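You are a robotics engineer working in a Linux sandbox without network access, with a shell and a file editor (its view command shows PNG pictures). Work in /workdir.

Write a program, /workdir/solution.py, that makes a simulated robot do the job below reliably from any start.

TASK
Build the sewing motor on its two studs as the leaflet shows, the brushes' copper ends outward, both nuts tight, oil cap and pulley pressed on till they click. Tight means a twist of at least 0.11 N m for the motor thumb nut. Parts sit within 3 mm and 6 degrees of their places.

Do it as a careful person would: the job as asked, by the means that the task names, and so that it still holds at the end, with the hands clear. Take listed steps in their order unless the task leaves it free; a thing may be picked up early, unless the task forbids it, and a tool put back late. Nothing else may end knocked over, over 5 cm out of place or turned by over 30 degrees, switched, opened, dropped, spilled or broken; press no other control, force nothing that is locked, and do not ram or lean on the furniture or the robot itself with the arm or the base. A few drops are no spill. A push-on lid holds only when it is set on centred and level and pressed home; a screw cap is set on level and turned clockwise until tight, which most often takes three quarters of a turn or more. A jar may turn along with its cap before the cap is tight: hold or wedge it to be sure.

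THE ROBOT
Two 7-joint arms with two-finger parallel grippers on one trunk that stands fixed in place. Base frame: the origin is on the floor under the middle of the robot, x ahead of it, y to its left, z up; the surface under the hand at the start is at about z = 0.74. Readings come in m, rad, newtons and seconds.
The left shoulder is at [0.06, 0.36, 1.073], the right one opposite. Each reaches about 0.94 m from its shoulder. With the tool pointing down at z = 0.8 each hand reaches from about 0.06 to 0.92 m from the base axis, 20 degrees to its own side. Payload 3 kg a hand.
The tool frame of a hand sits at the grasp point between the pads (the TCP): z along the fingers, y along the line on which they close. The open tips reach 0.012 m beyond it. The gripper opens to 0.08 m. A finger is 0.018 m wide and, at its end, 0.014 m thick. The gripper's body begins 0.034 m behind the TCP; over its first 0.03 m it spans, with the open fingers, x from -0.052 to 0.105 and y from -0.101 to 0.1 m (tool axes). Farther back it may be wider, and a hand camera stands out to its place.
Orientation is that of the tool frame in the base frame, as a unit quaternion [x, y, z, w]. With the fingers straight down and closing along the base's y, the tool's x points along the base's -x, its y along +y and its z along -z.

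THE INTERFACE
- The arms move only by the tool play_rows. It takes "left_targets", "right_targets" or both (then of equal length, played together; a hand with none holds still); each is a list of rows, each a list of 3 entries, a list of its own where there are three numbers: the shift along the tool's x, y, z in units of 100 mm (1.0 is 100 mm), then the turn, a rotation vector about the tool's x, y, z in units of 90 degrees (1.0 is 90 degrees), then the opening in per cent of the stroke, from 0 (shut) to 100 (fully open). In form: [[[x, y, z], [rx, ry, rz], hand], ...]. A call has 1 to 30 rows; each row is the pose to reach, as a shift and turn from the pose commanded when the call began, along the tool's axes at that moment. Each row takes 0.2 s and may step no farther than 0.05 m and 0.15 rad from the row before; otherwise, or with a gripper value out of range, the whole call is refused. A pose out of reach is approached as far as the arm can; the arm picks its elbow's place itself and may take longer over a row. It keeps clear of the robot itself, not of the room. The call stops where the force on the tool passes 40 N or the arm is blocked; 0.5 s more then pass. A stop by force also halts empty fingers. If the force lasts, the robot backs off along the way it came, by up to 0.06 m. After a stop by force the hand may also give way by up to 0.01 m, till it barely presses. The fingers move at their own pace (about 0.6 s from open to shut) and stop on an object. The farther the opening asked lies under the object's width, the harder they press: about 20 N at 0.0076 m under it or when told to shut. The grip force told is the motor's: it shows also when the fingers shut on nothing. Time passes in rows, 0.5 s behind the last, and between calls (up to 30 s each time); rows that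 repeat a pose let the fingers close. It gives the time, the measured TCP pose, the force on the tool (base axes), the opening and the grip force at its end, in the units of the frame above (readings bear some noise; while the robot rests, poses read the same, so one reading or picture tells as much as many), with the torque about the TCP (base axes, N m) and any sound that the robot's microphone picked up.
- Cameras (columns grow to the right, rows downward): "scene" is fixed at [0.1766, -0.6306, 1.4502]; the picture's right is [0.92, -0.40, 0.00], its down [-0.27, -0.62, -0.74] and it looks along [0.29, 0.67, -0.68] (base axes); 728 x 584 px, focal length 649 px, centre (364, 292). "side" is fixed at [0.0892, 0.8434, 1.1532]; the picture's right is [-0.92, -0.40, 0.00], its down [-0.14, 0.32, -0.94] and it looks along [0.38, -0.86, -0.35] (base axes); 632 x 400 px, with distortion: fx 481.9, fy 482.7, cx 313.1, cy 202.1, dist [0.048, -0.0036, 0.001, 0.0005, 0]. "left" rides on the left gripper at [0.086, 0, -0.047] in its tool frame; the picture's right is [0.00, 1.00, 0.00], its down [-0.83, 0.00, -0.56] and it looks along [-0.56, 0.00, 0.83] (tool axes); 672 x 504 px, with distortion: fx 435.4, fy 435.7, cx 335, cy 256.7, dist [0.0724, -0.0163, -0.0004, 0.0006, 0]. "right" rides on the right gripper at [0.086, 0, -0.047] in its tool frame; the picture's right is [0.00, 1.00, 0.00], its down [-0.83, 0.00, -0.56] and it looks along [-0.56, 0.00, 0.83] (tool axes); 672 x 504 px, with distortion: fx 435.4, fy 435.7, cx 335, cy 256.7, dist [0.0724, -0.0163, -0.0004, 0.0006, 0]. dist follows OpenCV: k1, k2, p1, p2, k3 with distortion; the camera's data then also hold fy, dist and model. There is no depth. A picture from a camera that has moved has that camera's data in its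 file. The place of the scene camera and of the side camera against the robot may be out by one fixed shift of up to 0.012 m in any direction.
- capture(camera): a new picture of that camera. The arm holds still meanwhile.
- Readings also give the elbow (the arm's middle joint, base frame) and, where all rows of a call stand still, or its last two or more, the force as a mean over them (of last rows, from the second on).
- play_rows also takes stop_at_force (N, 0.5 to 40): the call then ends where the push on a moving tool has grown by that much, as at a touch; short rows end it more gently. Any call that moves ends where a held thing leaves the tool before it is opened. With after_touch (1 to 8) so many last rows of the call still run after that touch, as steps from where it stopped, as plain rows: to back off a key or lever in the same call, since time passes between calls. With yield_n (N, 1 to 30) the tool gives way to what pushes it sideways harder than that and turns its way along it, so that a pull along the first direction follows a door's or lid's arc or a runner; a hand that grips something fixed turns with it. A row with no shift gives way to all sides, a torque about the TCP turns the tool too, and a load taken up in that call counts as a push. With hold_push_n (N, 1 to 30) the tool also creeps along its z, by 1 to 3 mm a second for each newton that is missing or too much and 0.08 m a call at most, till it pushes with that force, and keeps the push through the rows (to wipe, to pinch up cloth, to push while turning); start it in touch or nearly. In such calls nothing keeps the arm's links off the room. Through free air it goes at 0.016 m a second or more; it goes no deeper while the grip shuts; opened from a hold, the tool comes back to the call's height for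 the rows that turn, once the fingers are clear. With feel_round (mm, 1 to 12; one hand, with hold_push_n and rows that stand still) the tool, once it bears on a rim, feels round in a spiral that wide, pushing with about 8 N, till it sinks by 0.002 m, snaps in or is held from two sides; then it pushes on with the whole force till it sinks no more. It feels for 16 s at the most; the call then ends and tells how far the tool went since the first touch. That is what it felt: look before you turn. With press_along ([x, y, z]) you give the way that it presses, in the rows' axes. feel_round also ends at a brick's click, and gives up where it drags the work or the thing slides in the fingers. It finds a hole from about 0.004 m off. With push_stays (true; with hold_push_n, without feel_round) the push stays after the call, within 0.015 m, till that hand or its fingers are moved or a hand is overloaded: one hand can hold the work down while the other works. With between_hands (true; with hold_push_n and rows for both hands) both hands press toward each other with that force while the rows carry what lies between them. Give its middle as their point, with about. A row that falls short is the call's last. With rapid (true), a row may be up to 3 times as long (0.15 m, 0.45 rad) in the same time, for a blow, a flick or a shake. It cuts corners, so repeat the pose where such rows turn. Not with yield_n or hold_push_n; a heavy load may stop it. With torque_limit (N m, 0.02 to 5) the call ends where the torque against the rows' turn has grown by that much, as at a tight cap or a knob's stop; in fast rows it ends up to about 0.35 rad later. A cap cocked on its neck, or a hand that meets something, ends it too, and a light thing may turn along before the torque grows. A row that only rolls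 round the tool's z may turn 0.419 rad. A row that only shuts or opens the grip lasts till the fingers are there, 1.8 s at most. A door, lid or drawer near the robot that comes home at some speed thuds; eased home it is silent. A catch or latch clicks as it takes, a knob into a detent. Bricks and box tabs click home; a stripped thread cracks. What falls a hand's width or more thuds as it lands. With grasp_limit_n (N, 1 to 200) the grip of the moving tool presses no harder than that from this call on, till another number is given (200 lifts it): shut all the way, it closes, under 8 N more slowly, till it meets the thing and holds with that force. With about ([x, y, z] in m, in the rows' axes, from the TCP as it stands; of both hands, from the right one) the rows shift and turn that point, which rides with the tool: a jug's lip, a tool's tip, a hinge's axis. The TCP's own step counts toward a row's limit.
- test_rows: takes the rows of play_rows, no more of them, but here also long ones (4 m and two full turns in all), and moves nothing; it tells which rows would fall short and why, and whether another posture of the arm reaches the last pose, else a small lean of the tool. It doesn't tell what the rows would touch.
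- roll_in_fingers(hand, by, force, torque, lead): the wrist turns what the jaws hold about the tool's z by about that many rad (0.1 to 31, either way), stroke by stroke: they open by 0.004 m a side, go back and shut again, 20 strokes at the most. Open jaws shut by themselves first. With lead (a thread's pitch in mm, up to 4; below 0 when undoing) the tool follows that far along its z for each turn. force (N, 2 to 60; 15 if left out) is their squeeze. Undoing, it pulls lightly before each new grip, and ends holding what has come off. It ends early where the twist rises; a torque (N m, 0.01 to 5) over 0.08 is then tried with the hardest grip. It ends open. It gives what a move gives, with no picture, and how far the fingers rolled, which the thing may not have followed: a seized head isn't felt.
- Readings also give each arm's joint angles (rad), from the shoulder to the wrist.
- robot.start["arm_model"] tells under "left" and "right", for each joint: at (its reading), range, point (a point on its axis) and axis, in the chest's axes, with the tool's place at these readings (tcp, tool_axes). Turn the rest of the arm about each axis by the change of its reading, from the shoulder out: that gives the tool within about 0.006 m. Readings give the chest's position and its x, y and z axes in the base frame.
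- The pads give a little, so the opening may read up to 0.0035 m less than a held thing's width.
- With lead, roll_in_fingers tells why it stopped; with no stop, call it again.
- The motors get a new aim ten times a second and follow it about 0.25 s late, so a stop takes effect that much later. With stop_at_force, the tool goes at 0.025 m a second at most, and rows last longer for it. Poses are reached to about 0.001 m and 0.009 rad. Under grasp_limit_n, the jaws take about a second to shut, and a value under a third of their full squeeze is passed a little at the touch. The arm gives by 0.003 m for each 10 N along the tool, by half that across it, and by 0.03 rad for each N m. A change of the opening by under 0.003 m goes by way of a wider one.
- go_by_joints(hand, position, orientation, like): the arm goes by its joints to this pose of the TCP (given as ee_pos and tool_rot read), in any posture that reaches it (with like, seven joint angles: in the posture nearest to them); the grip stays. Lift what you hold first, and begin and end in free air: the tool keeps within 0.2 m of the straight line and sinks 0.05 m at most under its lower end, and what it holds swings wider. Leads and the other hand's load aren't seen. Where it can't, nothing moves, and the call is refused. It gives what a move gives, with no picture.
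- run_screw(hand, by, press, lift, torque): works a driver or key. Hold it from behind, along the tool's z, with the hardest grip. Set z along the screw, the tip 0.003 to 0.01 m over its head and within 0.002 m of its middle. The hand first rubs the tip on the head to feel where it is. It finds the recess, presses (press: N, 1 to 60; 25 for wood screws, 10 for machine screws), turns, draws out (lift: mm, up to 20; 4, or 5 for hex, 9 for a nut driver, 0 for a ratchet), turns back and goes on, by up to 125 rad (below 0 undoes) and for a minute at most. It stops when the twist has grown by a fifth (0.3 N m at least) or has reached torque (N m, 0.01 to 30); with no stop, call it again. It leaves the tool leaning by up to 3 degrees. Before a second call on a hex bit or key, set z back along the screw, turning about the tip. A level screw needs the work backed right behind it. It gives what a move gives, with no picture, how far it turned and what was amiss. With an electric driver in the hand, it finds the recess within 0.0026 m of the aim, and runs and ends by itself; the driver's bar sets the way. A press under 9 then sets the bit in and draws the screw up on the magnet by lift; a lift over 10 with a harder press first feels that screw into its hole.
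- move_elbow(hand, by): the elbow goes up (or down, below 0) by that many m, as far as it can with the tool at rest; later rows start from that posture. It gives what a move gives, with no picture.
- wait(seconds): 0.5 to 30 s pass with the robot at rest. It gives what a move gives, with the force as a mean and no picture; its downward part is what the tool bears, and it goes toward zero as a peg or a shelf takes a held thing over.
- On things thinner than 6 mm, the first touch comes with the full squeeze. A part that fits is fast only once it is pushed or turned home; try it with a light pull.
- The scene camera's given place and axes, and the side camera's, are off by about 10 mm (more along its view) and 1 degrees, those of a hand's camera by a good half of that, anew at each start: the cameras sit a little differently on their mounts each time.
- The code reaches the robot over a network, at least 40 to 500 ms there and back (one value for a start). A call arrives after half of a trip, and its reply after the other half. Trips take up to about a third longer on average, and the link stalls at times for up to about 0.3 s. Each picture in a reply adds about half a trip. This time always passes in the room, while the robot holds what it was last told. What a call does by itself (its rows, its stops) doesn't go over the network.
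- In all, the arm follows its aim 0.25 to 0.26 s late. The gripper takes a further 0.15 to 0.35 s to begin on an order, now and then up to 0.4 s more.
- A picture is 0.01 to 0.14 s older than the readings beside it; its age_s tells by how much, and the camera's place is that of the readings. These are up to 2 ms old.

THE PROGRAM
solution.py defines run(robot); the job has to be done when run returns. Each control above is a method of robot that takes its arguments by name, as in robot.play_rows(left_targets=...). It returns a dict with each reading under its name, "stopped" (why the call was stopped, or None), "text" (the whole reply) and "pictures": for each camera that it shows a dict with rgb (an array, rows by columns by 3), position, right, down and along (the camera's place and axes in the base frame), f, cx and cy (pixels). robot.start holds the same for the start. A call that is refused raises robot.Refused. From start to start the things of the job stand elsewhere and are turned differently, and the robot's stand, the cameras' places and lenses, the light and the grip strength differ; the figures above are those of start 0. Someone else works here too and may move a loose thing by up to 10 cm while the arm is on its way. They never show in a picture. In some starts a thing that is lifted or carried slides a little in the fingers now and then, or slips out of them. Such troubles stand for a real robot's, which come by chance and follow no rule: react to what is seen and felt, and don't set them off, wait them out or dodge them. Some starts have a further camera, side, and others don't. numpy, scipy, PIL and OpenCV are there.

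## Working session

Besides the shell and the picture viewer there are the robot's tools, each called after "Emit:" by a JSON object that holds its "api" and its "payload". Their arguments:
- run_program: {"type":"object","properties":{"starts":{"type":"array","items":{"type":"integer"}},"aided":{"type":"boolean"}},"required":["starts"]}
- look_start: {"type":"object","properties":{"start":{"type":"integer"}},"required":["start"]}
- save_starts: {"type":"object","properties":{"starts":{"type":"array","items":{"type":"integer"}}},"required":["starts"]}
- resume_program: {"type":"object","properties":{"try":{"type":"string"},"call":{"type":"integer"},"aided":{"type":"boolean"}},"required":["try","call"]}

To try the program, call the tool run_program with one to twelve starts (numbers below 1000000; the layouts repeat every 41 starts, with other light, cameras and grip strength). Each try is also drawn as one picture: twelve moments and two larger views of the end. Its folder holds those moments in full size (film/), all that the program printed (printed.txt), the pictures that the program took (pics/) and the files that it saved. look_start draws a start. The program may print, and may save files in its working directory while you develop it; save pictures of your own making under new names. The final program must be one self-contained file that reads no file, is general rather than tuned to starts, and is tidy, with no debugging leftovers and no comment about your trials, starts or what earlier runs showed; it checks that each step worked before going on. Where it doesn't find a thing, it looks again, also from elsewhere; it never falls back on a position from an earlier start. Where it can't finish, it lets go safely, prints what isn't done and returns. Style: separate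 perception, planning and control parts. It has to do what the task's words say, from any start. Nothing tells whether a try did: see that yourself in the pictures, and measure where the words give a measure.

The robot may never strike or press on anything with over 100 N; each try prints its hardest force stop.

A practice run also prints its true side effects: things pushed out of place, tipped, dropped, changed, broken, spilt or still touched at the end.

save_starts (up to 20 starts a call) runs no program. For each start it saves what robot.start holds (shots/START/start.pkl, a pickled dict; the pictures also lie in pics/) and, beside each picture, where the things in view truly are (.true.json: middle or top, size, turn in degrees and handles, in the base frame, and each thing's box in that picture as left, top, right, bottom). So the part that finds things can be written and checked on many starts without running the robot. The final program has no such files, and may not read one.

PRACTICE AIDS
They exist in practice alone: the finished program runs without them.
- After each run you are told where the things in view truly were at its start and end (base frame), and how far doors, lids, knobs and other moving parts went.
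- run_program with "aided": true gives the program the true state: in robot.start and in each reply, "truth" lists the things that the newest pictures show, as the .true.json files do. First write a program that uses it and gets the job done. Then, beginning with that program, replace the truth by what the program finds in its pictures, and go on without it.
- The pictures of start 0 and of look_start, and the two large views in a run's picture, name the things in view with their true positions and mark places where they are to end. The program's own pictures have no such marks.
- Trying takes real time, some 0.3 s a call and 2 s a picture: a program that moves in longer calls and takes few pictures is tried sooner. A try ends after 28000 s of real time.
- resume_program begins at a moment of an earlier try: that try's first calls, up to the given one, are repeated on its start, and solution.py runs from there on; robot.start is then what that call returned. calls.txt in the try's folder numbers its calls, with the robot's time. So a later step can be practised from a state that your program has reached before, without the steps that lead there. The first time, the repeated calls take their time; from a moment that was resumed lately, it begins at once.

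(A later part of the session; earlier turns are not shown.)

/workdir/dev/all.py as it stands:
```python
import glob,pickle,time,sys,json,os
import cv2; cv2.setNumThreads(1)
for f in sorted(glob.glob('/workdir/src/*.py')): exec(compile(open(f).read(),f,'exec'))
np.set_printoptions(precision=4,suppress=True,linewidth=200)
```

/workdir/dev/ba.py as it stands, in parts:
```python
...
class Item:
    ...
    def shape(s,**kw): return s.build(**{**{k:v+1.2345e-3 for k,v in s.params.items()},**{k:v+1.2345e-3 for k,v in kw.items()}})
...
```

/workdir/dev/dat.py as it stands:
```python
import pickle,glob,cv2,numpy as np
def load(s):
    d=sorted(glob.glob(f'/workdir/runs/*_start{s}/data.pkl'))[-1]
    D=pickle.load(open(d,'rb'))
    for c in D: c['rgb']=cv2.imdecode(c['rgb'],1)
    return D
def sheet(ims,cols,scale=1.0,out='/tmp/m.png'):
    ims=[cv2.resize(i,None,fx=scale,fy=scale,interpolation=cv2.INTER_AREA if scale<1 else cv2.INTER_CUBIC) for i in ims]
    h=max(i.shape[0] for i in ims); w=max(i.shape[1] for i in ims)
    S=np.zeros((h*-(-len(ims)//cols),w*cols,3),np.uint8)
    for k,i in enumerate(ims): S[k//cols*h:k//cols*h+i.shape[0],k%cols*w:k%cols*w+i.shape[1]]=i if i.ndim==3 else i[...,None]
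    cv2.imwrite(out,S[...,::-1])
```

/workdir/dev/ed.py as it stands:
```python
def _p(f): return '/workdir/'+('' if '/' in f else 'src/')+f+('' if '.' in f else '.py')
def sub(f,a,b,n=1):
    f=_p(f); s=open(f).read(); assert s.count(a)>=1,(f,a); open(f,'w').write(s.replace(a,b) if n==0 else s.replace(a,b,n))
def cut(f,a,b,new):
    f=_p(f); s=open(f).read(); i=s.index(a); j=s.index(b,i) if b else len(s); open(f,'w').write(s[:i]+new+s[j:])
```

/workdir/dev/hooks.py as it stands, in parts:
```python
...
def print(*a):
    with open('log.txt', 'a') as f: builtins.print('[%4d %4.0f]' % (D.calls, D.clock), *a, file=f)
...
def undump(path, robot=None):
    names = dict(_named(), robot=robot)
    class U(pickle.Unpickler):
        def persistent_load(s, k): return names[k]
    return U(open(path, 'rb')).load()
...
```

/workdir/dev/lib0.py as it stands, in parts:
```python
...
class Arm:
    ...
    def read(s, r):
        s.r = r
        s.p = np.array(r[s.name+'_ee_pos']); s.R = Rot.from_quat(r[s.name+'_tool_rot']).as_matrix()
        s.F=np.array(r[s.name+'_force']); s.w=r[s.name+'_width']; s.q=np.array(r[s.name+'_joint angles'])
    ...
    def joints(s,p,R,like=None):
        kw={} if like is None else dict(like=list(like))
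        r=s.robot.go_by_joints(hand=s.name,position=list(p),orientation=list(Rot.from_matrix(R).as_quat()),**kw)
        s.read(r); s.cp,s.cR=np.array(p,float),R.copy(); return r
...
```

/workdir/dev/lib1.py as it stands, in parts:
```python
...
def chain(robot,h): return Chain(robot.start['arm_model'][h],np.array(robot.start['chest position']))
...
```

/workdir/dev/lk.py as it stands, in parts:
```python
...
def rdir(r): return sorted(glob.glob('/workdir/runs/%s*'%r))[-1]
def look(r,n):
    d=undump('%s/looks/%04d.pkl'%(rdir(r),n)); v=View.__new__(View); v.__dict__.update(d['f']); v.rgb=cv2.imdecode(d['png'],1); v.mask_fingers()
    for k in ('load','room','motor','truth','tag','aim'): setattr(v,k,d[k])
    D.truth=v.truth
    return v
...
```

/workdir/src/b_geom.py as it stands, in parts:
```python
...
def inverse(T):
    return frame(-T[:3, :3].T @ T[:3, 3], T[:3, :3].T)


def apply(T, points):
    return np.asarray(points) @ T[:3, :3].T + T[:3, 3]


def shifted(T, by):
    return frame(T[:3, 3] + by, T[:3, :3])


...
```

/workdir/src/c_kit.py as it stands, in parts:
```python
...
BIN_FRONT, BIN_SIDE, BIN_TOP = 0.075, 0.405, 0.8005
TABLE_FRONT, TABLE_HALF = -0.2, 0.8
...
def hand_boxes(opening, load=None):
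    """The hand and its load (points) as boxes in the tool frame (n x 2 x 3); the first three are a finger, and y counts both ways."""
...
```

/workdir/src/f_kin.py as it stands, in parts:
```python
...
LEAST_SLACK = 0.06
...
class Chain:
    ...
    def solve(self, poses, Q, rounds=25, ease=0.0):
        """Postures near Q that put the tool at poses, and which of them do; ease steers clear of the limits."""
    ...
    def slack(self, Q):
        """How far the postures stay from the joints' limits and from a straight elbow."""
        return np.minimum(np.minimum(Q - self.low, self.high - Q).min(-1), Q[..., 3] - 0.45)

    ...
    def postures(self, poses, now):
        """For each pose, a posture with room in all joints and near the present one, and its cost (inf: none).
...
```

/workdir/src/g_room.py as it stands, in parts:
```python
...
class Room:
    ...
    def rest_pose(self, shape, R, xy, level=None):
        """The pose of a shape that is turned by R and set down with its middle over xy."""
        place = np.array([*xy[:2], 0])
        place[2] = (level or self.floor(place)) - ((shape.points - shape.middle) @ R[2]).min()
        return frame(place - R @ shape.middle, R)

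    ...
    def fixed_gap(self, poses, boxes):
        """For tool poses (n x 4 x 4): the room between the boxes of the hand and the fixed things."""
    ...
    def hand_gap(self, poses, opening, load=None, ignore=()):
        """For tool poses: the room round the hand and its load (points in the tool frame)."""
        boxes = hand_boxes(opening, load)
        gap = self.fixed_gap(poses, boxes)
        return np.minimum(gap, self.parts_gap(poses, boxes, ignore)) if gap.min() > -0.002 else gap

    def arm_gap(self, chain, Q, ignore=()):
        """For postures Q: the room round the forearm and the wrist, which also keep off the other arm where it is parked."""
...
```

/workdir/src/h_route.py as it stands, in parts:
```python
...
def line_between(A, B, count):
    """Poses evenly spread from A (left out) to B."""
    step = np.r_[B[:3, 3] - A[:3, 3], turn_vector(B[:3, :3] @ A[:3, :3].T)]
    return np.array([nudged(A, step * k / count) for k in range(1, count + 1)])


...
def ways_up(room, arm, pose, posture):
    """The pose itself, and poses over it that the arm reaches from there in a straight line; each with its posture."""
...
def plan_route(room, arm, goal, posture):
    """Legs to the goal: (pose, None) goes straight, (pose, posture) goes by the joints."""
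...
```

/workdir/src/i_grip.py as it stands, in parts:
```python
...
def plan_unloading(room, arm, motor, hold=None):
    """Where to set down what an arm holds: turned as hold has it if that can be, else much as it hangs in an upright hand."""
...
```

```bash
cd /workdir; cat src/i_grip.py
```

```text
# ======================================================================================
# Planning: how to take a part, and where to set it down
# ======================================================================================

HOVER = 0.05
TOPPLING = 61 * DEG


class Pinch:
    """Two opposite faces that the fingers may close on, and the places of touch midway between them (part frame)."""

    def __init__(self, azimuth, width, along, heights, cost=0):
        self.azimuth, self.width, self.cost = azimuth * DEG, width * MM, cost
        self.across = turn(Z * self.azimuth) @ Y
        self.touch = apply(upright((0, 0, 0), self.azimuth), MM * np.array([(x, 0, z) for x in along for z in heights]))


def all_round(width, *bands, azimuths=range(0, 180, 15), cost=0):
    heights = np.concatenate([np.arange(low, high + 0.1) for low, high in bands])
    return [Pinch(azimuth, width, [0], heights, cost) for azimuth in azimuths]


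def flats_and_ends(along, flats, ends):
    return [Pinch(0, 53.8, along, flats)] + all_round(67.8, ends, azimuths=range(50, 131, 20))


# The first pinch of a kind is the one by which it is fitted; for round parts they all are alike.
PINCHES = {BUSH: all_round(15.9, (0.7, 12.7)), WICK: all_round(28, (0.4, 6.4)), FAN: all_round(39.6, (0.3, 7.3)),
           WASHER: all_round(15.9, (0.2, 3.2)), CAP: all_round(33.8, (0.4, 7.4)), SLEEVE: all_round(11.7, (0.4, 9.4)),
           NUT: all_round(17.8, (5, 12.8)), PULLEY: all_round(21.9, (0, 2), (10, 14)),
           ARMATURE: all_round(33.8, (40, 62)) + all_round(6.2, (82, 100), azimuths=[0], cost=6) + all_round(6.2, (102, 120), azimuths=[0], cost=9),
           PLATE: flats_and_ends((-3, 0, 3), (0.5, 2, 4, 6), (0.5, 15.5)),
           FIELD: flats_and_ends(range(-16, 17, 4), range(4, 41, 4), (4, 41)),
           SHIELD: flats_and_ends((-8, -4, 0, 4, 8), (19.5, 22, 24.5), (4, 24)),
           BRUSH: [Pinch(0, 15.7, (-2.8, -1, 1, 2.8), (3.5, 5.5, 7.5, 9.5, 11.5)), Pinch(90, 5.8, (-4, -2, 0, 2, 4), range(1, 12, 2))]}


class Hold:
    """How the tool sits on a part (in the part's frame), the width between the pads, and how the part is to be set down."""

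    def __init__(self, tool, width, cost=0.0, down=None, askew=False):
        self.tool, self.width, self.cost, self.down, self.askew = tool, width, cost, down, askew


class Stop:
    """A tool pose to go to, the pose from which it is approached (hover), and the arm's posture there."""

    def __init__(self, index, pose, hover, posture, opening, cost):
        self.index, self.pose, self.hover, self.posture, self.opening, self.cost = index, pose, hover, posture, opening, cost


class Transfer:
    """One arm takes a part; it then fits it, or (with put) sets it down at the pose down."""

    def __init__(self, arm, part, hold, pick, put=None, down=None):
        self.arm, self.part, self.hold, self.pick, self.put, self.down = arm, part, hold, pick, put, down


def squared(part):
    """A part's pose; that of a round one turned about its axis so that its y is level."""
    if part.kind.period or abs(wrap(tilt_of(part.pose), np.pi)) < 0.5 * DEG:
        return part.pose
    return part.pose @ upright((0, 0, 0), np.arctan2(-part.pose[2, 1], -part.pose[2, 0]))


def stops(room, arm, poses, hovers, costs, widths, ignore=(), load=None):
    """Those of the poses that the arm reaches and that leave room for open fingers, roughly the best first."""
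    poses, hovers = np.array(poses), np.array(hovers)
    costs = costs + dislike(arm, hovers)
    for width in set(widths):
        alike = np.flatnonzero(np.array(widths) == width)
        costs[alike[room.fixed_gap(poses[alike], hand_boxes(width + 4 * MM)) < 0.8 * MM]] = np.inf
    usable = np.flatnonzero(np.isfinite(costs))
    if not len(usable):
        return
    Q, effort = arm.chain.postures(poses[usable], arm.joints)
    waiting = []
    for k in np.argsort(effort + costs[usable])[:np.isfinite(effort).sum()]:
        index, cost = usable[k], effort[k] + costs[usable[k]]
        while waiting and waiting[0].cost <= cost:
            yield waiting.pop(0)
        path = np.array([poses[index], *line_between(poses[index], hovers[index], 4)])
        gaps = {}
        for opening in np.minimum(widths[index] + np.array([14, 9, 4.5]) * MM, FULL_OPENING):
            if room.fixed_gap(path, hand_boxes(opening)).min() > 0.8 * MM:
                gaps[opening] = min(room.parts_gap(path, hand_boxes(opening, load), ignore).min(), (opening - widths[index]) / 2)
                if gaps[opening] > 4.4 * MM:
                    break
        opening = max(gaps, key=gaps.get, default=None)
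        if opening and gaps[opening] > 1 * MM:
            postures, ok = arm.chain.follows(path, Q[k])
            if ok.all() and room.arm_gap(arm.chain, postures[[0, -1]], ignore).min() > 0:
                tight = 0.6 * max(0, 5 - gaps[opening] / MM)
                waiting = sorted(waiting + [Stop(index, poses[index], hovers[index], postures[-1], opening, cost + tight)],
                                 key=lambda stop: stop.cost)
    yield from waiting


def picks(room, arm, part, holds, ignore=()):
    poses = [squared(part) @ hold.tool for hold in holds]
    return stops(room, arm, poses, [pose @ frame(Z * -HOVER) for pose in poses], [hold.cost for hold in holds],
                 [hold.width for hold in holds], [part, *ignore])


def fitting_holds(step, on_peg=True):
    """The holds by which a part can be fitted: straight from above."""
    pinches = PINCHES[step.kind][:1] if step.kind.period else [pinch for pinch in PINCHES[step.kind] if not pinch.cost]
    tips = step.tips if on_peg else max(step.tips, 1.2 * MM)
    return [Hold(frame(Z * (tips + FINGER_TIP), grip_axes(pinch.azimuth + half)) @ frame(X * -step.lead), step.width or pinch.width)
            for pinch in pinches for half in (0, np.pi)]


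def seat_stops(room, arm, motor, step):
    """For the two headings along the studs' line (seat frame: 0 or half a turn): how the arm gets to the seat, if at all."""
    found = {}
    for half, hold in enumerate(fitting_holds(step)[:2]):
        pose = motor.seat(step) @ hold.tool
        pose[2, 3] = max(pose[2, 3], LOWEST_BETWEEN_STUDS)
        hover = pose.copy()
        hover[2, 3] = STUD_TOP + step.tips + FINGER_TIP + 0.027
        stop = next(stops(room, arm, [pose], [hover], [0], [hold.width], motor.parts), None)
        if stop and step.kind is NUT:
            rolled = np.array([pose @ upright((0, 0, 0), roll) for roll in np.linspace(-STROKE, STROKE, 5) / 2])
            postures, ok = arm.chain.follows(rolled, stop.posture)
            clear = room.hand_gap(rolled, stop.opening, ignore=motor.parts).min() > 0.002
            stop = stop if ok.all() and clear and room.arm_gap(arm.chain, postures, motor.parts).min() > 0 else None
        if stop:
            found[half] = stop
    return found


def plan_seating(room, arm, motor, step):
    """How an arm gets to a step's seat with what it holds: the half turn (0 or 1) and the stop."""
    seats = seat_stops(room, arm, motor, step)
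    if step.kind is BRUSH and arm.load:
        seats = {half: stop for half, stop in seats.items() if (arm.load.in_hand[0, 0] < 0) == half}
    if not seats:
        raise Trouble("the %s arm doesn't reach the motor" % arm.side)
    return min(seats.items(), key=lambda seat: seat[1].cost)


def plan_fitting(room, seats, step, part, ignore=(), most=np.inf):
    """The best way to take a part so that it can go straight to its seat; seats has each arm's seat_stops."""
    if tilt_of(part.pose) > 50 * DEG:
        return None
    plans = []
    for arm, reached in seats.items():
        holds = [hold for k, hold in enumerate(fitting_holds(step, part.on_peg)) if reached and (step.kind is not BRUSH or k in reached)]
        pick = next(picks(room, arm, part, holds, ignore), None) if holds else None
        if pick and pick.cost < most:
            cost = pick.cost + min(stop.cost for stop in reached.values()) + 0.7 * arm.parked
            plans.append((cost, Transfer(arm, part, holds[pick.index], pick)))
    return min(plans, key=lambda plan: plan[0], default=(0, None))[1]


def rightings(part, pinch):
    """How a part may be turned about a pinch to be set down: upright, or on its side if it is upside down.

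    It may be let go somewhat short of that, to settle by itself; a flat part that can't stand on its side is let go
    as soon as it will topple upright. Gives pairs of its axes when set down and a cost.
    """
    up = squared(part)[2, :3]
    angle = np.arctan2(np.cross(up, Z) @ pinch.across, up[2])
    shorts = (0,) if part.kind is ARMATURE else (0, 7, 14, 21)
    if abs(angle) < 135 * DEG:
        return [(turn(pinch.across * np.sign(angle) * short * DEG), short / 5) for short in shorts]
    if part.kind in (CAP, FAN):
        return [(turn(pinch.across * side * TOPPLING), 0) for side in (1, -1)]
    sides = [side for side in (1, -1) for rest in part.kind.rests if abs(rest[2, 2]) < 0.5
             and (not part.kind.period or turn(pinch.across * side * np.pi / 2)[2] @ rest[2] > 0.9)]
    return [(turn(pinch.across * side * (90 + short) * DEG), short / 7) for side in sides for short in shorts]


def topples(down):
    return abs(tilt_of(down) - TOPPLING) < 1e-6


def levelled(R):
    """The axes that a part takes when it is let go on level ground."""
    axis = R[:, 2]
    return swing(axis, axis * ([0, 0, 1] if abs(axis[2]) > 0.42 else [1, 1, 0])) @ R


def seat_pads(room, part, pinch, width, axes, down, lift):
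    """Where the pads cover most of a pinch while the palm clears the part and the tips clear the ground, at both ends of the way."""
    pose, centre = squared(part), pinch.touch.mean(0)
    grid = np.array(list(itertools.product(np.arange(-8, 8.1, 1), [0], np.arange(-20, 2, 0.5)))) * MM
    touch = ((pinch.touch - centre) @ axes)[None] - grid[:, None]
    covered = (np.abs(touch[..., 0]) < 7.5 * MM) & (touch[..., 2] > -4 * MM) & (touch[..., 2] < FINGER_TIP - 0.6 * MM)
    spans = [np.where(covered, touch[..., k], -1).max(1) - np.where(covered, touch[..., k], 1).min(1) for k in (0, 2)]
    span = np.where(covered.any(1), np.hypot(*spans), 0)
    tips = centre + (grid[:, None] + box_corners(hand_boxes(width + 6 * MM)[:1])) @ axes.T
    clear = (room.headroom(apply(pose, tips)).min(1) > 1.0 * MM) & ((tips @ down[2]).min(1) + lift > (part.shape.points @ down[2]).min() + 0.6 * MM)
    points = (part.shape.points - centre) @ axes
    clear &= grid[:, 2] < points[np.abs(points[:, 0]) < 0.026, 2].min() + 0.0285
    merit = np.where(clear & (span > 3 * MM), np.minimum(span, 0.012) - 0.25 * np.abs(grid[:, 0]) - 0.05 * np.abs(grid[:, 2] + 0.004), -1)
    k = merit.argmax()
    return frame(centre + axes @ grid[k], axes), 250 * (0.012 - merit[k]) if merit[k] > 0 else np.inf


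def shifting_holds(room, part, righting, askew):
    """The holds by which a part can be set down elsewhere: as it lies, or (righting) standing better than that.

    With askew, the fingers meet the part at a slant, as they have to in tight places.
    """
    holds, R = [], squared(part)[:3, :3]
    in_stand = righting and part.kind is ARMATURE
    skews = [(0, 0)]
    if askew:
        skews = [(12, 0), (-12, 0)] + [(0, a) for a in (15, -15, 30, -30) if part.kind is BRUSH or abs(R[2, 2]) < 0.5]
    leans = (0, -14, 20) if askew else (0, 15, -12, -20, -29, 30, 39, 47)
    as_it_lies = [(levelled(R), 0)] + [(R, 4)] * bool(8 * DEG < tilt_of(R) < 25 * DEG)
    for pinch, (roll, twist), sign in itertools.product(PINCHES[part.kind], np.array(skews) * DEG, (1, -1)):
        y = sign * pinch.across
        level = abs(R[2] @ y)
        if level > (0.47 if part.kind.period or abs(R[2, 2]) > 0.5 else 0.03):
            continue
        z = unit(-R[2] + (R[2] @ y) * y)
        square = np.c_[np.cross(y, z), y, z] @ turn(Z * twist) @ turn(X * roll)
        width = pinch.width + min(np.ptp(part.shape.points @ z), 0.016) * np.sin(abs(roll)) + 0.016 * np.sin(abs(twist))
        for lean in np.array(leans) * DEG:
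            axes = square @ turn(Y * lean)
            for down, cost in rightings(part, pinch) if righting else as_it_lies:
                put_lean = np.arctan2((down @ axes)[2, 0], -(down @ axes)[2, 2])
                least, most, lift = (-50, 79, STAND_DEPTH) if in_stand else (-30.5, 93, 0.03) if topples(down) else (-30.5, 48.5, 0)
                if least * DEG < put_lean < most * DEG:
                    tool, grip_cost = seat_pads(room, part, pinch, width, axes, down, lift)
                    cost += grip_cost + pinch.cost + 2 * (lean ** 2 + put_lean ** 2 + level) + 4 * abs(twist)
                    if cost < np.inf and box_gap(hand_boxes(width)[3:], apply(inverse(tool), part.shape.points)) > 0.003:
                        holds.append(Hold(tool, width, cost, down, askew))
    return holds


def free_spots(room, part, motor, arms):
    """A few places on the board with room round them, within easy reach of the arms."""
    x, y = np.meshgrid(*[np.arange(0.05 - half, half - 0.045, 0.02) for half in BOARD_HALF])
    spots = apply(room.board, np.c_[x.ravel(), y.ravel(), 0 * x.ravel()])
    cost = 2 * np.linalg.norm(spots - motor.base.middle, axis=1) + 25 * np.maximum(0.13 - room.leaflet_gap(spots), 0)
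    for other in room.parts:
        gap = np.linalg.norm((spots - other.middle)[:, :2], axis=1) - other.footprint - part.footprint
        wanted = 0.11 if other.top > BOARD_Z + 0.06 else 0.05
        cost += np.where(gap < 0.015, np.inf, 40 * np.maximum(wanted - gap, 0))
    for arm in arms:
        cost += 20 * np.maximum(np.abs(np.linalg.norm((spots - arm.chain.pivots[0])[:, :2], axis=1) - 0.54) - 0.12, 0)
    chosen = []
    for spot in spots[np.argsort(cost)[:np.isfinite(cost).sum()]]:
        if len(chosen) < 4 and all(np.linalg.norm(spot - other) > 0.05 for other in chosen):
            chosen.append(spot)
    return chosen


def plan_put(room, arm, part, hold, spots, then=lambda down: True, ignore=()):
    """Where to set down a part that is held so: (stop, the part's pose there) or None; then has to agree to that pose."""
    yaws = np.arange(0, 360, 30) * DEG
    if part.kind is ARMATURE and tilt_of(hold.down) < 50 * DEG:
        downs = [upright(room.berths[0].pose[:3, 3], yaw) for yaw in yaws]
    else:
        downs = [room.rest_pose(part.shape, turn(Z * yaw) @ hold.down, spot) for spot in spots for yaw in yaws]
    lowest = apply(downs[0] @ hold.tool, box_corners(hand_boxes(hold.width + 14 * MM)))[:, 2].min() - BOARD_Z
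    if topples(hold.down):
        downs, lowest = [shifted(down, Z * max(0, rise - lowest)) for rise in (0.005, 0.02) for down in downs], 0.005
    poses = [shifted(down @ hold.tool, Z * np.clip(0.001 - lowest, 0.0005, 0.008)) for down in downs]
    options = stops(room, arm, poses, [shifted(pose, Z * 0.04) for pose in poses], 0.4 * (np.arange(len(poses)) // len(yaws)),
                    [hold.width] * len(poses), [part, *ignore])
    for stop in itertools.islice(options, 4):
        if then(downs[stop.index]):
            return stop, downs[stop.index]
    return None


def plan_unloading(room, arm, motor, hold=None):
    """Where to set down what an arm holds: turned as hold has it if that can be, else much as it hangs in an upright hand."""
    load = arm.load
    part = Part(load.kind, arm.pose @ load.in_hand)
    spots = free_spots(room, part, motor, [arm])
    for down in ([hold.down] if hold else []) + [levelled(grip_axes(0, lean * DEG) @ load.in_hand[:3, :3]) for lean in (0, 30, -20)]:
        put = plan_put(room, arm, part, Hold(inverse(load.in_hand), load.width + 1.2 * MM, down=down), spots) if spots else None
        if put:
            return put
    raise Trouble("no place to set down the %s" % load.kind.name)


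def plan_lowering(room, arm):
    """The pose that an arm's load takes on the ground straight below it; None if something is in the way."""
    pose = arm.pose @ arm.load.in_hand
    down = room.rest_pose(arm.load.shape, pose[:3, :3], apply(pose, arm.load.shape.middle))
    way = line_between(arm.pose, shifted(down @ inverse(arm.load.in_hand), Z * 0.005), 12)
    standing = arm.load.kind is ARMATURE and tilt_of(down) < 50 * DEG
    return None if standing or room.hand_gap(way, arm.width + 0.006, arm.load_points).min() < 0 else down


def plan_shift(room, arms, motor, part, righting, askew=False, fitters=(), then=lambda down: True, ignore=()):
    """A way to take a part and set it down with room round it (the armature, when it is righted: in its stand)."""
    holds = shifting_holds(room, part, righting, askew)
    streams = [zip(picks(room, arm, part, holds, ignore), itertools.repeat(arm)) for arm in arms] if holds else []
    for pick, arm in itertools.islice(heapq.merge(*streams, key=lambda option: option[0].cost), 12):
        spots = free_spots(room, part, motor, [arm] if arm in fitters else [arm, *fitters[:1]])
        put = plan_put(room, arm, part, holds[pick.index], spots, then, ignore) if spots else None
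        if put:
            return Transfer(arm, part, holds[pick.index], pick, *put)
    return None


def plan_step(room, arms, motor, step, parts):
    """The next transfer towards fitting one of the parts: straight to its seat, else to a better place, else clearing a neighbour away."""
    seats = {arm: seat_stops(room, arm, motor, step) for arm in arms}
    fitters = [arm for arm in arms if seats[arm]]
    if not fitters:
        raise Trouble("no arm reaches the motor")

    def shift(part, ignore=()):
        def can_go_on(down):
            there = Part(part.kind, settled(room, part.shape, down))
            if tilt_of(there.pose) < 50 * DEG:
                return plan_fitting(room, seats, step, there, [part])
            return plan_shift(room, arms, motor, there, True, fitters=fitters, ignore=[part])

        ways = [(True, False)] * bool(tilt_of(part.pose) > 50 * DEG) + [(False, False), (False, True)]
        return first(plan_shift(room, arms, motor, part, righting, askew, fitters, can_go_on, ignore) for righting, askew in ways)

    def clearing(part):
        near = sorted((other for other in room.parts if other is not part and other.kind in PINCHES and other not in motor.parts
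                       and not other.on_peg), key=lambda other: np.linalg.norm(other.middle - part.middle) - other.shape.radius)
        return first(plan_shift(room, arms, motor, other, False, askew) for other in near[:3]
                     if plan_fitting(room, seats, step, part, [other]) or shift(part, [other]) for askew in (False, True))

    parts = sorted(parts, key=lambda part: -part.merit)
    easy, any_way = (functools.partial(plan_fitting, room, seats, step, most=most) for most in (5.5, np.inf))
    plan = first(way(part) for way in (easy, shift, any_way, clearing) for part in parts)
    if plan is None:
        raise Trouble("no way to take the %s" % step.kind.name, parts[0].middle)
    return plan


def settled(room, shape, down):
    """How a shape that is let go at a slant will come to lie."""
    return down if tilt_of(down) < 0.5 * DEG else room.rest_pose(shape, levelled(down[:3, :3]), apply(down, shape.middle))
```

```bash
cd /workdir; cat src/m_bench.py; cat src/f_kin.py; grep -n "" runs/037_start210/calls.txt | sed -n 145,160p | cut -c1-250; ls runs/037_start210/looks | tail -5
```

```text
# ======================================================================================
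# The job: looking round
# ======================================================================================

SIDE_SLANT = 38 * DEG
SWEEP = [(-0.09, 0.33), (0.1, 0.33), (0.1, 0.11), (-0.09, 0.11)]


class Bench:
    """The two arms and what is known of the room; it takes the looks that keep this true."""

    def __init__(self, robot):
        self.arms = [Arm(robot, side) for side in ("left", "right")]
        self.room = Room()
        self.motor = None
        self.doubted, self.refuted = [], []

    def make_way_for(self, arm):
        for other in self.arms:
            if other is not arm and self.room.board is not None:
                other.park(self.room)

    def see(self, point, distance, headings=ANY_HEADING, slant=0.0, arm=None):
        """Views of point: one, by the given arm or the one that is placed best, or none if no arm gets there."""
        for _ in range(3):
            looks = [(look[0] + 1.5 * looker.parked, looker, look[1:]) for looker in ([arm] if arm else self.arms)
                     if (look := plan_look(self.room, looker, point, distance, headings, slant))]
            if not looks:
                break
            _, looker, goal = min(looks, key=lambda look: look[0])
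            try:
                self.make_way_for(looker)
                looker.travel(self.room, *goal, None if looker.load else FULL_OPENING)
                return [looker.look()]
            except Slipped:
                raise
            except Trouble as trouble:
                print(trouble)
        return []

    def sweep(self, arm, heading=0.0, slant=0.0):
        """Views that cover the arm's half of the board and the table round it."""
        return [view for x, y in SWEEP for view in
                self.see(apply(self.room.board, [x, y * arm.chain.side, 0]), 0.33, [heading, heading + np.pi], slant, arm)]

    def circle(self, base, arm):
        """Close views of the base from four sides."""
        return [view for k in range(4) for view in
                self.see(base.middle, 0.21, [yaw_of(base.pose) + (25 + 90 * k) * DEG], CAMERA_PITCH, arm)]

    def survey(self, heading=0.0):
        """Finds the board, the base and the parts, and how the hand cameras sit."""
        room = self.room = Room()
        for arm in self.arms:
            arm.camera = Camera(arm.side)
            arm.move(shifted(arm.aim, Z * (1.14 - arm.aim[2, 3])))
        high = [view for arm in self.arms for view in
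                self.see(np.array([0.52, 0.2 * arm.chain.side, BOARD_Z]), 0.54, [np.pi + heading], 8 * DEG, arm)]
        room.board = find_board(high)
        balance_colours(high)
        base = find_base(room, high) or find_base(room, [view for arm in self.arms for view in self.sweep(arm, heading + np.pi / 2)])
        if base is None:
            raise Trouble("the motor's base isn't in sight")
        base = Part(BASE, upright([*base.pose[:2, 3], BOARD_Z], yaw_of(base.pose)))
        room.parts, wide, close = [base], [], []
        for arm in self.arms:
            wide += self.sweep(arm, heading)
            close += self.circle(base, arm)
        calibrate(high + wide + close, [base])
        if any(sum(edge_merit([view], base) > 0.3 for view in close if view.camera is arm.camera) < 2 for arm in self.arms):
            raise Trouble("the views of the base don't agree")
        del close
        room.board = find_board(wide)
        balance_colours(wide)
        room.parts += find_pegged(room, wide)
        room.set_stand(room.parts[-1])
        room.leaflet = find_leaflet(high + wide, room.board)
        self.motor = Motor(base)
        room.parts += find_parts(room, wide, LOOSE, room.parts)

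    def loose(self, kind=None):
        """The known parts that still have to be fitted."""
        return [part for part in self.room.parts if part.kind in PINCHES and part not in self.motor.parts and kind in (None, part.kind)]

    def wanted(self):
        return [step.kind for step in STEPS[len(self.motor.parts) - 1:]]

    def missing(self):
        """The kinds that still have to be fitted, and of which no loose part is known."""
        wanted = self.wanted()
        for part in self.loose():
            if part.kind in wanted:
                wanted.remove(part.kind)
        return wanted

    def unconfirmed(self, views):
        """The loose parts that the views don't show. Where they should, a large one is forgotten and a small one is in doubt."""
        unseen = []
        for part in (part for part in self.loose() if not part.on_peg):
            near = seen_in(views, part.middle, part.shape.radius)
            if not near or refit(near, part, 0.003, screens_for(self.room, part)).merit < LIKELY:
                part.sure &= not near
                if near and part.shape.radius > SMALL:
                    self.room.parts.remove(part)
                else:
                    unseen.append(part)
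        return unseen

    def refresh(self, views, thorough=False):
        """Finds the parts that are missing or have moved into sight; if thorough, also those that lean or lie on something."""
        room, unseen, weak = self.room, self.unconfirmed(views), []
        for berth in room.berths:
            found = berth.kind in self.missing() and first(resight(room, view, berth) for view in seen_in(views, berth.middle))
            if found and found.merit > SURE and not any(overlap(found, part) for part in self.loose()):
                room.put_back(found)
        phantoms = [part for part in self.refuted if sum(overlap(part, other) for other in self.refuted) > 1]
        for found in find_parts(room, views, self.missing(), room.parts + phantoms, [part.kind for part in unseen]):
            gaps = {part: np.linalg.norm(part.middle - found.middle) for part in unseen if part.kind is found.kind and part in room.parts}
            if found.kind not in self.missing() and min(gaps.values(), default=np.inf) < 0.13:
                room.parts.remove(min(gaps, key=gaps.get))
            if found.kind in self.missing():
                (weak if thorough and found.merit < SURE else room.parts).append(found)
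        for kind in self.missing() if thorough else ():
            rivals = [part for part in weak if part.kind is kind and part not in room.parts]
            room.parts += filter(None, [best_of(rivals + [find_tumbled(room, views, kind, room.parts + phantoms)])])

    def examine(self, part, kinds=None):
        """Looks closely, from two or three sides, at what lies in a loose part's place, and enters that instead."""
        room, views, found = self.room, [], None
        kinds = kinds or [kind for kind in look_alikes(part.kind) if kind in self.wanted()]
        distance = 0.14 + 2 * part.shape.radius
        for count in (1, 2, 3):
            views += self.see(part.middle, distance, open_sides(room, part, distance, SIDE_SLANT, views), SIDE_SLANT)
            found = identify(room, views, kinds, part) if count > 1 else None
            if found and found.merit > SURE:
                break
        room.parts.remove(part)
        if found:
            found.sure = True
            room.parts.append(found)
        else:
            self.refuted.append(part)
            self.look_near(part.middle)

    def examined(self, kind):
        """The loose parts of a kind, after a close look at those that need one."""
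        for part in self.loose(kind):
            if not part.sure and part in self.room.parts:
                self.examine(part)
        return [part for part in self.loose(kind) if part.sure]

    def examine_look_alikes(self, kind):
        """Looks closely at the parts for which one of this kind may have been taken."""
        for other in (other for other in look_alikes(kind) if other is not kind):
            for part in self.loose(other):
                part.sure = False
            self.examined(other)

    def doubt(self, part):
        """Follows up a look from over a part that didn't bear it out; one on a peg is given three such looks."""
        self.doubted.append(part)
        if not part.on_peg and part.shape.radius < SMALL:
            self.examine(part)
        elif not part.on_peg or self.doubted.count(part) > 2:
            self.room.parts.remove(part)
            self.look_near(part.middle)

    def look_near(self, place):
        """Looks over the ground round a place where a part was last: from above, and while that leaves a doubt, from two sides."""
        point, views, known = np.array([*place[:2], BOARD_Z]), [], list(self.room.parts)
        away = np.arctan2(*(point - self.motor.base.middle)[1::-1])
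        for count, (headings, slant) in enumerate(((ANY_HEADING, 0), ([away + 60 * DEG], 26), ([away - 60 * DEG], 26))):
            weak = [part for part in self.loose() if part not in known and part.merit < SURE]
            if not views or weak or self.missing():
                views += self.see(point, 0.32, headings, slant * DEG)
                self.room.parts = [part for part in self.room.parts if part not in weak]
                self.refresh(views, count == 2)

    def look_everywhere(self, turn_number):
        """Looks over the whole bench, from other sides each time."""
        heading, slant = [(90, 0), (45, 22), (135, 22), (0, 0)][turn_number % 4]
        arms = sorted(self.arms, key=lambda arm: arm.parked)
        self.refresh([view for arm in arms for view in self.sweep(arm, heading * DEG, slant * DEG)], thorough=True)

    def find_motor(self, arm):
        """Makes sure where the motor stands, looking from farther off."""
        motor = self.motor
        for distance, bearing in ((0.26, 60), (0.36, 150), (0.36, 100)):
            headings = yaw_of(motor.base.pose) + np.array([bearing, bearing + 180]) * DEG
            for view in self.see(motor.base.middle, distance, headings, 25 * DEG, arm):
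                if measure_motor(view, motor, arm.load):
                    return
                known, base = motor.base.pose, find_base(self.room, [view], self.loose() + held_part(view, arm.load))
                if base:
                    motor.move_to(upright([*base.pose[:2, 3], BOARD_Z], yaw_of(turned_like(base, known))))
                    if measure_motor(view, motor, arm.load):
                        return
                    motor.move_to(known)
        raise Trouble("the motor isn't in sight")

    def inspect(self, arm, step, view=None):
        """A step's part as it sits on the motor: as the given view shows it, or from the sides if that leaves a doubt."""
        seat, found = self.motor.seat(step), []
        sides = (side for bearing in (90, -90) for side in
                 self.see(apply(seat, step.kind.shape.middle), 0.17, [yaw_of(seat) + bearing * DEG], 35 * DEG, arm))
        for view in itertools.chain(filter(None, [view]), sides):
            measure_motor(view, self.motor)
            found.append(measure_seated(view, self.motor, step))
            if found[-1].merit > 0.3 and self.motor.is_home(found[-1], step):
                return found[-1]
        return max(found, key=lambda part: part.merit, default=Part(step.kind, seat))


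# ======================================================================================
# Planning: reach
# ======================================================================================

LEAST_SLACK = 0.06
ANY_HEADING = np.arange(4) * np.pi / 2


def grip_axes(heading, lean=0.0):
    """Tool axes with the fingers down and the camera towards heading; a lean raises the camera's side."""
    return turn(Z * heading) @ turn(Y * -lean) @ np.diag([1.0, -1.0, -1.0])


class Chain:
    """The joints of one arm."""

    def __init__(self, model, chest):
        self.home = np.array(model["at"])
        self.low, self.high = np.array(model["range"]).T
        self.axes = unit(model["axis"])
        self.pivots = np.array(model["point"]) + chest
        self.tool = frame(np.array(model["tcp"]) + chest, np.array(model["tool_axes"]).T)
        self.side = np.sign(self.pivots[0, 1])
        self.cross = np.array([np.cross(np.eye(3), a) for a in self.axes])

    def links(self, Q):
        """For postures Q (n x 7): how each link has moved from the home posture (n x 7 x 4 x 4)."""
        a = (Q - self.home)[..., None, None]
        steps = np.zeros(Q.shape + (4, 4))
        steps[..., :3, :3] = np.eye(3) + np.sin(a) * self.cross + (1 - np.cos(a)) * (self.cross @ self.cross)
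        steps[..., :3, 3] = self.pivots - (steps[..., :3, :3] @ self.pivots[..., None])[..., 0]
        steps[..., 3, 3] = 1
        for k in range(1, 7):
            steps[:, k] = steps[:, k - 1] @ steps[:, k]
        return steps

    def tools(self, Q):
        return self.links(Q)[:, 6] @ self.tool

    def solve(self, poses, Q, rounds=25, ease=0.0):
        """Postures near Q that put the tool at poses, and which of them do; ease steers clear of the limits."""
        Q = np.array(Q, float)
        for k in range(rounds + 1):
            L = self.links(Q)
            T = L[:, 6] @ self.tool
            miss = np.c_[poses[:, :3, 3] - T[:, :3, 3], turn_vector(poses[:, :3, :3] @ T[:, :3, :3].transpose(0, 2, 1))]
            if k == rounds or (not ease and np.abs(miss).max() < 1e-4):
                return Q, np.abs(miss).max(1) < 1e-3
            axes = (L[..., :3, :3] @ self.axes[..., None])[..., 0]
            pivots = (L[..., :3, :3] @ self.pivots[..., None])[..., 0] + L[..., :3, 3]
            J = np.concatenate([np.cross(axes, T[:, None, :3, 3] - pivots), axes], -1)
            pull = np.zeros_like(Q)
            if ease and k < rounds - 4:
                pull = ease * (np.maximum(self.low + 0.6 - Q, 0) - np.maximum(Q - self.high + 0.6, 0))
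                pull[:, 2] -= 0.05 * ease * Q[:, 2]
            Jt = J.transpose(0, 2, 1)
            wanted = miss[..., None] - Jt @ pull[..., None]
            step = pull + (J @ np.linalg.solve(Jt @ J + 3e-4 * np.eye(6), wanted))[..., 0]
            step /= np.maximum(1, np.abs(step).max(1, keepdims=True) / 0.45)
            Q = np.clip(Q + step, self.low, self.high)

    def slack(self, Q):
        """How far the postures stay from the joints' limits and from a straight elbow."""
        return np.minimum(np.minimum(Q - self.low, self.high - Q).min(-1), Q[..., 3] - 0.45)

    def seeds(self, pose):
        """Elbow-up postures from which to look for a pose."""
        way = pose[:3, 3] - 0.2 * pose[:3, 2] - self.pivots[0]
        bearing = -self.side * np.arctan2(way[1], way[0])
        spin = wrap(bearing + self.side * (yaw_of(pose) + np.pi) + 0.8) - 0.8
        spins = [spin] + [s for s in (spin - 2 * np.pi, spin + 2 * np.pi) if self.low[6] - 0.7 < s < self.high[6] + 0.7]
        return np.clip([[bearing - swivel, 0.3, swivel, 2.0, 0, 0.8, s] for s in spins for swivel in (0, 0.9, -0.9)],
                       self.low, self.high)

    def balls(self, Q):
        """Balls that cover the forearm and the wrist: their centres (n x m x 3) and radii."""
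        L = self.links(Q)
        elbow, wrist = ((L[:, k, :3, :3] @ self.pivots[k]) + L[:, k, :3, 3] for k in (3, 5))
        across = L[:, 5, :3, :3] @ self.axes[5]
        centres = [elbow, (2 * elbow + wrist) / 3, (elbow + 2 * wrist) / 3, wrist + 0.06 * across, wrist - 0.06 * across,
                   wrist, (L[:, 6] @ self.tool @ [0, 0, -0.2, 1])[:, :3]]
        return np.stack(centres, 1), np.array([0.09, 0.085, 0.1, 0.07, 0.07, 0.07, 0.07])

    def postures(self, poses, now):
        """For each pose, a posture with room in all joints and near the present one, and its cost (inf: none).

        Reaching far over to the other side, and close to the other arm, costs extra.
        """
        seeds = [self.seeds(T) for T in poses]
        owner = np.repeat(np.arange(len(poses)), [len(s) for s in seeds])
        Q, ok = self.solve(poses[owner], np.vstack(seeds), rounds=18, ease=0.6)
        slack = self.slack(Q)
        cost = 6 * np.maximum(0.4 - slack, 0) + 0.3 * np.abs(Q[:, 2]) + 0.4 * np.abs(Q[:, 4]) + 0.12 * np.abs(Q - now).sum(1)
        flange = (poses[owner] @ [0, 0, -0.15, 1])[:, :2] * [1, -self.side]
        cost += 6 * np.maximum(flange[:, 1] - 0.17, 0) + 30 * np.maximum(0.28 - np.linalg.norm(flange - SHOULDERS[0], axis=1), 0)
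        cost[~ok | (slack < LEAST_SLACK)] = np.inf
        best = [np.flatnonzero(owner == k)[cost[owner == k].argmin()] for k in range(len(poses))]
        return Q[best], cost[best]

    def follows(self, poses, Q):
        """Postures near Q for poses close by, and which of them have room in all joints."""
        found, ok = self.solve(poses, np.broadcast_to(Q, (len(poses), 7)), rounds=12, ease=0.3)
        return found, ok & (self.slack(found) > LEAST_SLACK)
145:145 247.0 s capture
146:146 248.0 s play_rows
147:147 250.2 s play_rows
148:148 251.2 s wait
149:149 252.7 s play_rows
150:150 253.8 s wait
151:151 253.9 s capture
152:152 255.3 s play_rows
153:153 261.0 s capture
154:154 261.1 s capture
155:155 261.2 s capture
156:156 261.4 s capture
0129.pkl
0141.pkl
0144.pkl
0148.pkl
0154.pkl
```

```bash
cd /workdir; export OMP_NUM_THREADS=1 OPENBLAS_NUM_THREADS=1; cat dev/p0.py | head -30; cat > dev/t50.py <<'EOF'
exec(open('/workdir/dev/lk.py').read().split("if __name__")[0])
b=undump(rdir('037_start210')+'/state/130.pkl')
v=look('037_start210',154)
arm=b.arms[0]; room=v.room
arm.load=v.load; arm.width=v.load.width
arm.aim=arm.pose=shifted(v.aim,Z*0.04)
Q,c=arm.chain.postures(np.array([arm.aim]),arm.joints); print(Q,c)
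arm.joints=Q[0]
print(arm.aim)
print('gap',room.hand_gap(arm.aim[None],arm.span,arm.load_points), room.fixed_gap(arm.aim[None],hand_boxes(arm.span,arm.load_points)), room.fixed_gap(arm.aim[None],hand_boxes(arm.span)))
print('board',room.board, apply(inverse(room.board),arm.aim[:3,3]), BIN_FRONT,BIN_SIDE,BIN_TOP,TABLE_HALF)
ups=ways_up(room,arm,arm.aim,arm.joints)
for p,q in ups: print(p[:3,3],q, room.hand_gap(p[None],arm.span,arm.load_points), room.arm_gap(arm.chain,q[None]))
print(arm.chain.low,arm.chain.high)
print(hand_boxes(arm.span,arm.load_points))
EOF
python dev/t50.py
```

```text
exec(open('/workdir/dev/all.py').read()); sys.path.insert(0,'/workdir/dev')
from dat import *
TR=pickle.load(open('/workdir/dev/truth.pkl','rb'))
def views_of(s,mounts=None):
    cams={h:Camera(h) for h in ('left','right')}; V=[]
    if mounts:
        for h in cams: cams[h].mount=mounts[h]
    for c in load(s):
        v=View(c,cams[c['hand']],c['tcp'][:3,3],c['width']); v.tag=c['tag']; v.of=c.get('of'); v.truth=c['truth']; V.append(v)
    return cams,V
def tget(s,n): return [t for t in TR[s] if n in t['name']]
def tboard(s): return frame(np.array(tget(s,'fan')[0]['centre'])*[1,1,0]+[0.015,0.125,BOARD_Z])
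def tbase(s):
    b=tget(s,'lower')[0]; return upright([*b['centre'][:2],BOARD_Z],b['yaw']*DEG)
def draw(v,items,zoom=1,box=None,gamma=0.7,screens=()):
    im=(255*(v.rgb/255.)**gamma).astype(np.uint8)
    im[cv2.morphologyEx(v.usable,cv2.MORPH_GRADIENT,np.ones((2,2),np.uint8))>0]=(0,255,255)
    o=np.zeros(2)
    if box is not None:
        c,r=box; o=np.round(np.array(c)-r); im=cv2.warpAffine(im,np.array([[1,0,-o[0]],[0,1,-o[1]]],float),(2*r,2*r))
    im=cv2.resize(im,None,fx=zoom,fy=zoom,interpolation=cv2.INTER_CUBIC)
    for sh,T in items:
        O=Outline.of(v,sh,T,screens,most=3000)
        if len(O.points)<2: continue
        s=O.support(T)
        for p,w in zip(O.placed(T)[0],s): cv2.circle(im,tuple(np.round(((p-o+0.5)*zoom-0.5)*8).astype(int)),6,(0,255,0) if w>0.3 else (255,0,255),-1,cv2.LINE_AA,3)
    return im
CAL=pickle.load(open('/workdir/dev/cal.pkl','rb')) if os.path.exists('/workdir/dev/cal.pkl') else {}
def calviews(s):
    cams,V=views_of(s,CAL[s]['mounts'])
[[-0.0566 -0.0428 -0.0915  3.0154 -0.6668  0.6641  0.0499]] [inf]
[[-0.8013  0.4476 -0.3971  0.2588]
 [ 0.3346  0.8853  0.3228  0.425 ]
 [ 0.496   0.1258 -0.8591  0.8055]
 [ 0.      0.      0.      1.    ]]
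gap [0.0055] [0.0055] [0.029]
board [[ 1.     -0.0005  0.      0.4248]
 [ 0.0005  1.      0.      0.0902]
 [ 0.      0.      1.      0.752 ]
 [ 0.      0.      0.      1.    ]] [-0.1658  0.3349  0.0535] 0.075 0.405 0.8005 0.8
[0.2588 0.425  0.8055] [-0.0566 -0.0428 -0.0915  3.0154 -0.6668  0.6641  0.0499] [0.0055] [0.1347]
[-2.8623 -1.7279 -2.8623  0.1047 -2.8623 -0.576  -3.6477] [2.8623 1.7279 2.8623 3.0369 2.8623 3.1241 2.0769]
[[[-0.0095  0.0336 -0.005 ]
  [ 0.0095  0.0481  0.0122]]

 [[-0.0105  0.0336 -0.014 ]
  [ 0.0105  0.0541 -0.005 ]]

 [[-0.012   0.0336 -0.034 ]
  [ 0.012   0.0596 -0.014 ]]

 [[-0.023   0.     -0.09  ]
  [ 0.023   0.104  -0.032 ]]

 [[-0.055   0.     -0.085 ]
  [-0.023   0.019  -0.042 ]]

 [[ 0.078   0.     -0.095 ]
  [ 0.108   0.017  -0.05  ]]

 [[ 0.06    0.     -0.095 ]
  [ 0.114   0.017  -0.06  ]]

 [[ 0.023   0.     -0.105 ]
  [ 0.06    0.009  -0.074 ]]

 [[-0.039   0.     -0.11  ]
  [ 0.039   0.039  -0.086 ]]

 [[-0.052   0.     -0.2   ]
  [ 0.052   0.052  -0.104 ]]

 [[-0.0327 -0.     -0.0227]
  [ 0.0268  0.0341  0.0361]]]
```

```bash
cd /workdir; export OMP_NUM_THREADS=1 OPENBLAS_NUM_THREADS=1; cat dev/build.sh; cat dev/all.py | head -5; python - <<'EOF'
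exec(open('/workdir/dev/ed.py').read())
sub('f_kin','''        """Postures near Q for poses close by, and which of them have room in all joints."""
        found, ok = self.solve(poses, np.broadcast_to(Q, (len(poses), 7)), rounds=12, ease=0.3)
        return found, ok & (self.slack(found) > LEAST_SLACK)''','''        """Postures near Q for poses close by, and which of them have room in all joints, or at least as much as Q."""
        found, ok = self.solve(poses, np.broadcast_to(Q, (len(poses), 7)), rounds=12, ease=0.3)
        return found, ok & (self.slack(found) > min(LEAST_SLACK, self.slack(Q) - 0.002))''')
EOF
bash dev/build.sh dev; cat >> dev/t50.py <<'EOF'
pose = arm.pose @ arm.load.in_hand
down = room.rest_pose(arm.load.shape, pose[:3, :3], apply(pose, arm.load.shape.middle))
way = line_between(arm.pose, shifted(down @ inverse(arm.load.in_hand), Z * 0.005), 12)
print(way[-1][:3,3], room.hand_gap(way, arm.width + 0.006, arm.load_points), room.hand_gap(way, arm.width + 0.006))
put,down=plan_unloading(room,arm,v.motor)
for p,q in plan_route(room,arm,put.hover,put.posture): print(p[:3,3],q)
EOF
python dev/t50.py | grep -v '^ *\[\[\?[ -]*0\.[0-9 ]*[ -]*0\.[0-9 ]*[ -]*0\.[0-9 ]*\]\]*$'
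```

```text
#!/bin/bash
# build.sh [dev [extra.py]] : concatenates src (and the hooks) into solution.py
cd /workdir; cat src/*.py > solution.py
if [ "$1" = dev ]; then cat dev/hooks.py $2 >> solution.py; fi
python -c "import ast;ast.parse(open('solution.py').read())" && wc -l solution.py
import glob,pickle,time,sys,json,os
import cv2; cv2.setNumThreads(1)
for f in sorted(glob.glob('/workdir/src/*.py')): exec(compile(open(f).read(),f,'exec'))
np.set_printoptions(precision=4,suppress=True,linewidth=200)
2944 solution.py
[[-0.0566 -0.0428 -0.0915  3.0154 -0.6668  0.6641  0.0499]] [inf]
[[-0.8013  0.4476 -0.3971  0.2588]
 [ 0.3346  0.8853  0.3228  0.425 ]
 [ 0.496   0.1258 -0.8591  0.8055]
 [ 0.      0.      0.      1.    ]]
gap [0.0055] [0.0055] [0.029]
board [[ 1.     -0.0005  0.      0.4248]
 [ 0.0005  1.      0.      0.0902]
 [ 0.      0.      1.      0.752 ]
 [ 0.      0.      0.      1.    ]] [-0.1658  0.3349  0.0535] 0.075 0.405 0.8005 0.8
[0.2588 0.425  0.8055] [-0.0566 -0.0428 -0.0915  3.0154 -0.6668  0.6641  0.0499] [0.0055] [0.1347]
[0.3063 0.4406 0.86  ] [-0.0493 -0.1758 -0.0811  2.9044 -0.5231  0.875  -0.1278] [0.03] [0.1613]
[0.3063 0.4406 0.895 ] [-0.0614 -0.3061 -0.0478  2.9022 -0.4639  0.9966 -0.1943] [0.03] [0.1963]
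[0.3063 0.4406 0.93  ] [-0.0571 -0.4194 -0.034   2.8841 -0.4217  1.1197 -0.2481] [0.03] [0.2313]
[0.3539 0.4561 0.99  ] [-0.0708 -0.394  -0.0326  2.6838 -0.3992  1.2764 -0.3327] [0.03] [0.2453]
[0.3539 0.4561 1.06  ] [-0.0441 -0.4976 -0.0385  2.5796 -0.3791  1.4767 -0.3918] [0.03] [0.2715]
[0.3539 0.4561 1.13  ] [-0.0355 -0.548  -0.0297  2.4405 -0.3693  1.6583 -0.4474] [0.03] [0.2978]
[-2.8623 -1.7279 -2.8623  0.1047 -2.8623 -0.576  -3.6477] [2.8623 1.7279 2.8623 3.0369 2.8623 3.1241 2.0769]
[[[-0.0095  0.0336 -0.005 ]










[0.2588 0.425  0.7693] [ 0.0027  0.0002 -0.0028 -0.0058 -0.0088 -0.0119 -0.0149 -0.0179 -0.0209 -0.0239 -0.0269 -0.0299] [0.0289 0.0273 0.0254 0.0234 0.0215 0.0194 0.0172 0.0151 0.0131 0.0112 0.0092 0.0067]
[0.3539 0.4561 0.99  ] None
[ 0.5041 -0.1172  0.86  ] [0.0882 0.9269 0.7171 1.5527 0.1719 1.1385 1.0917]
[ 0.5041 -0.1172  0.8084] None
```

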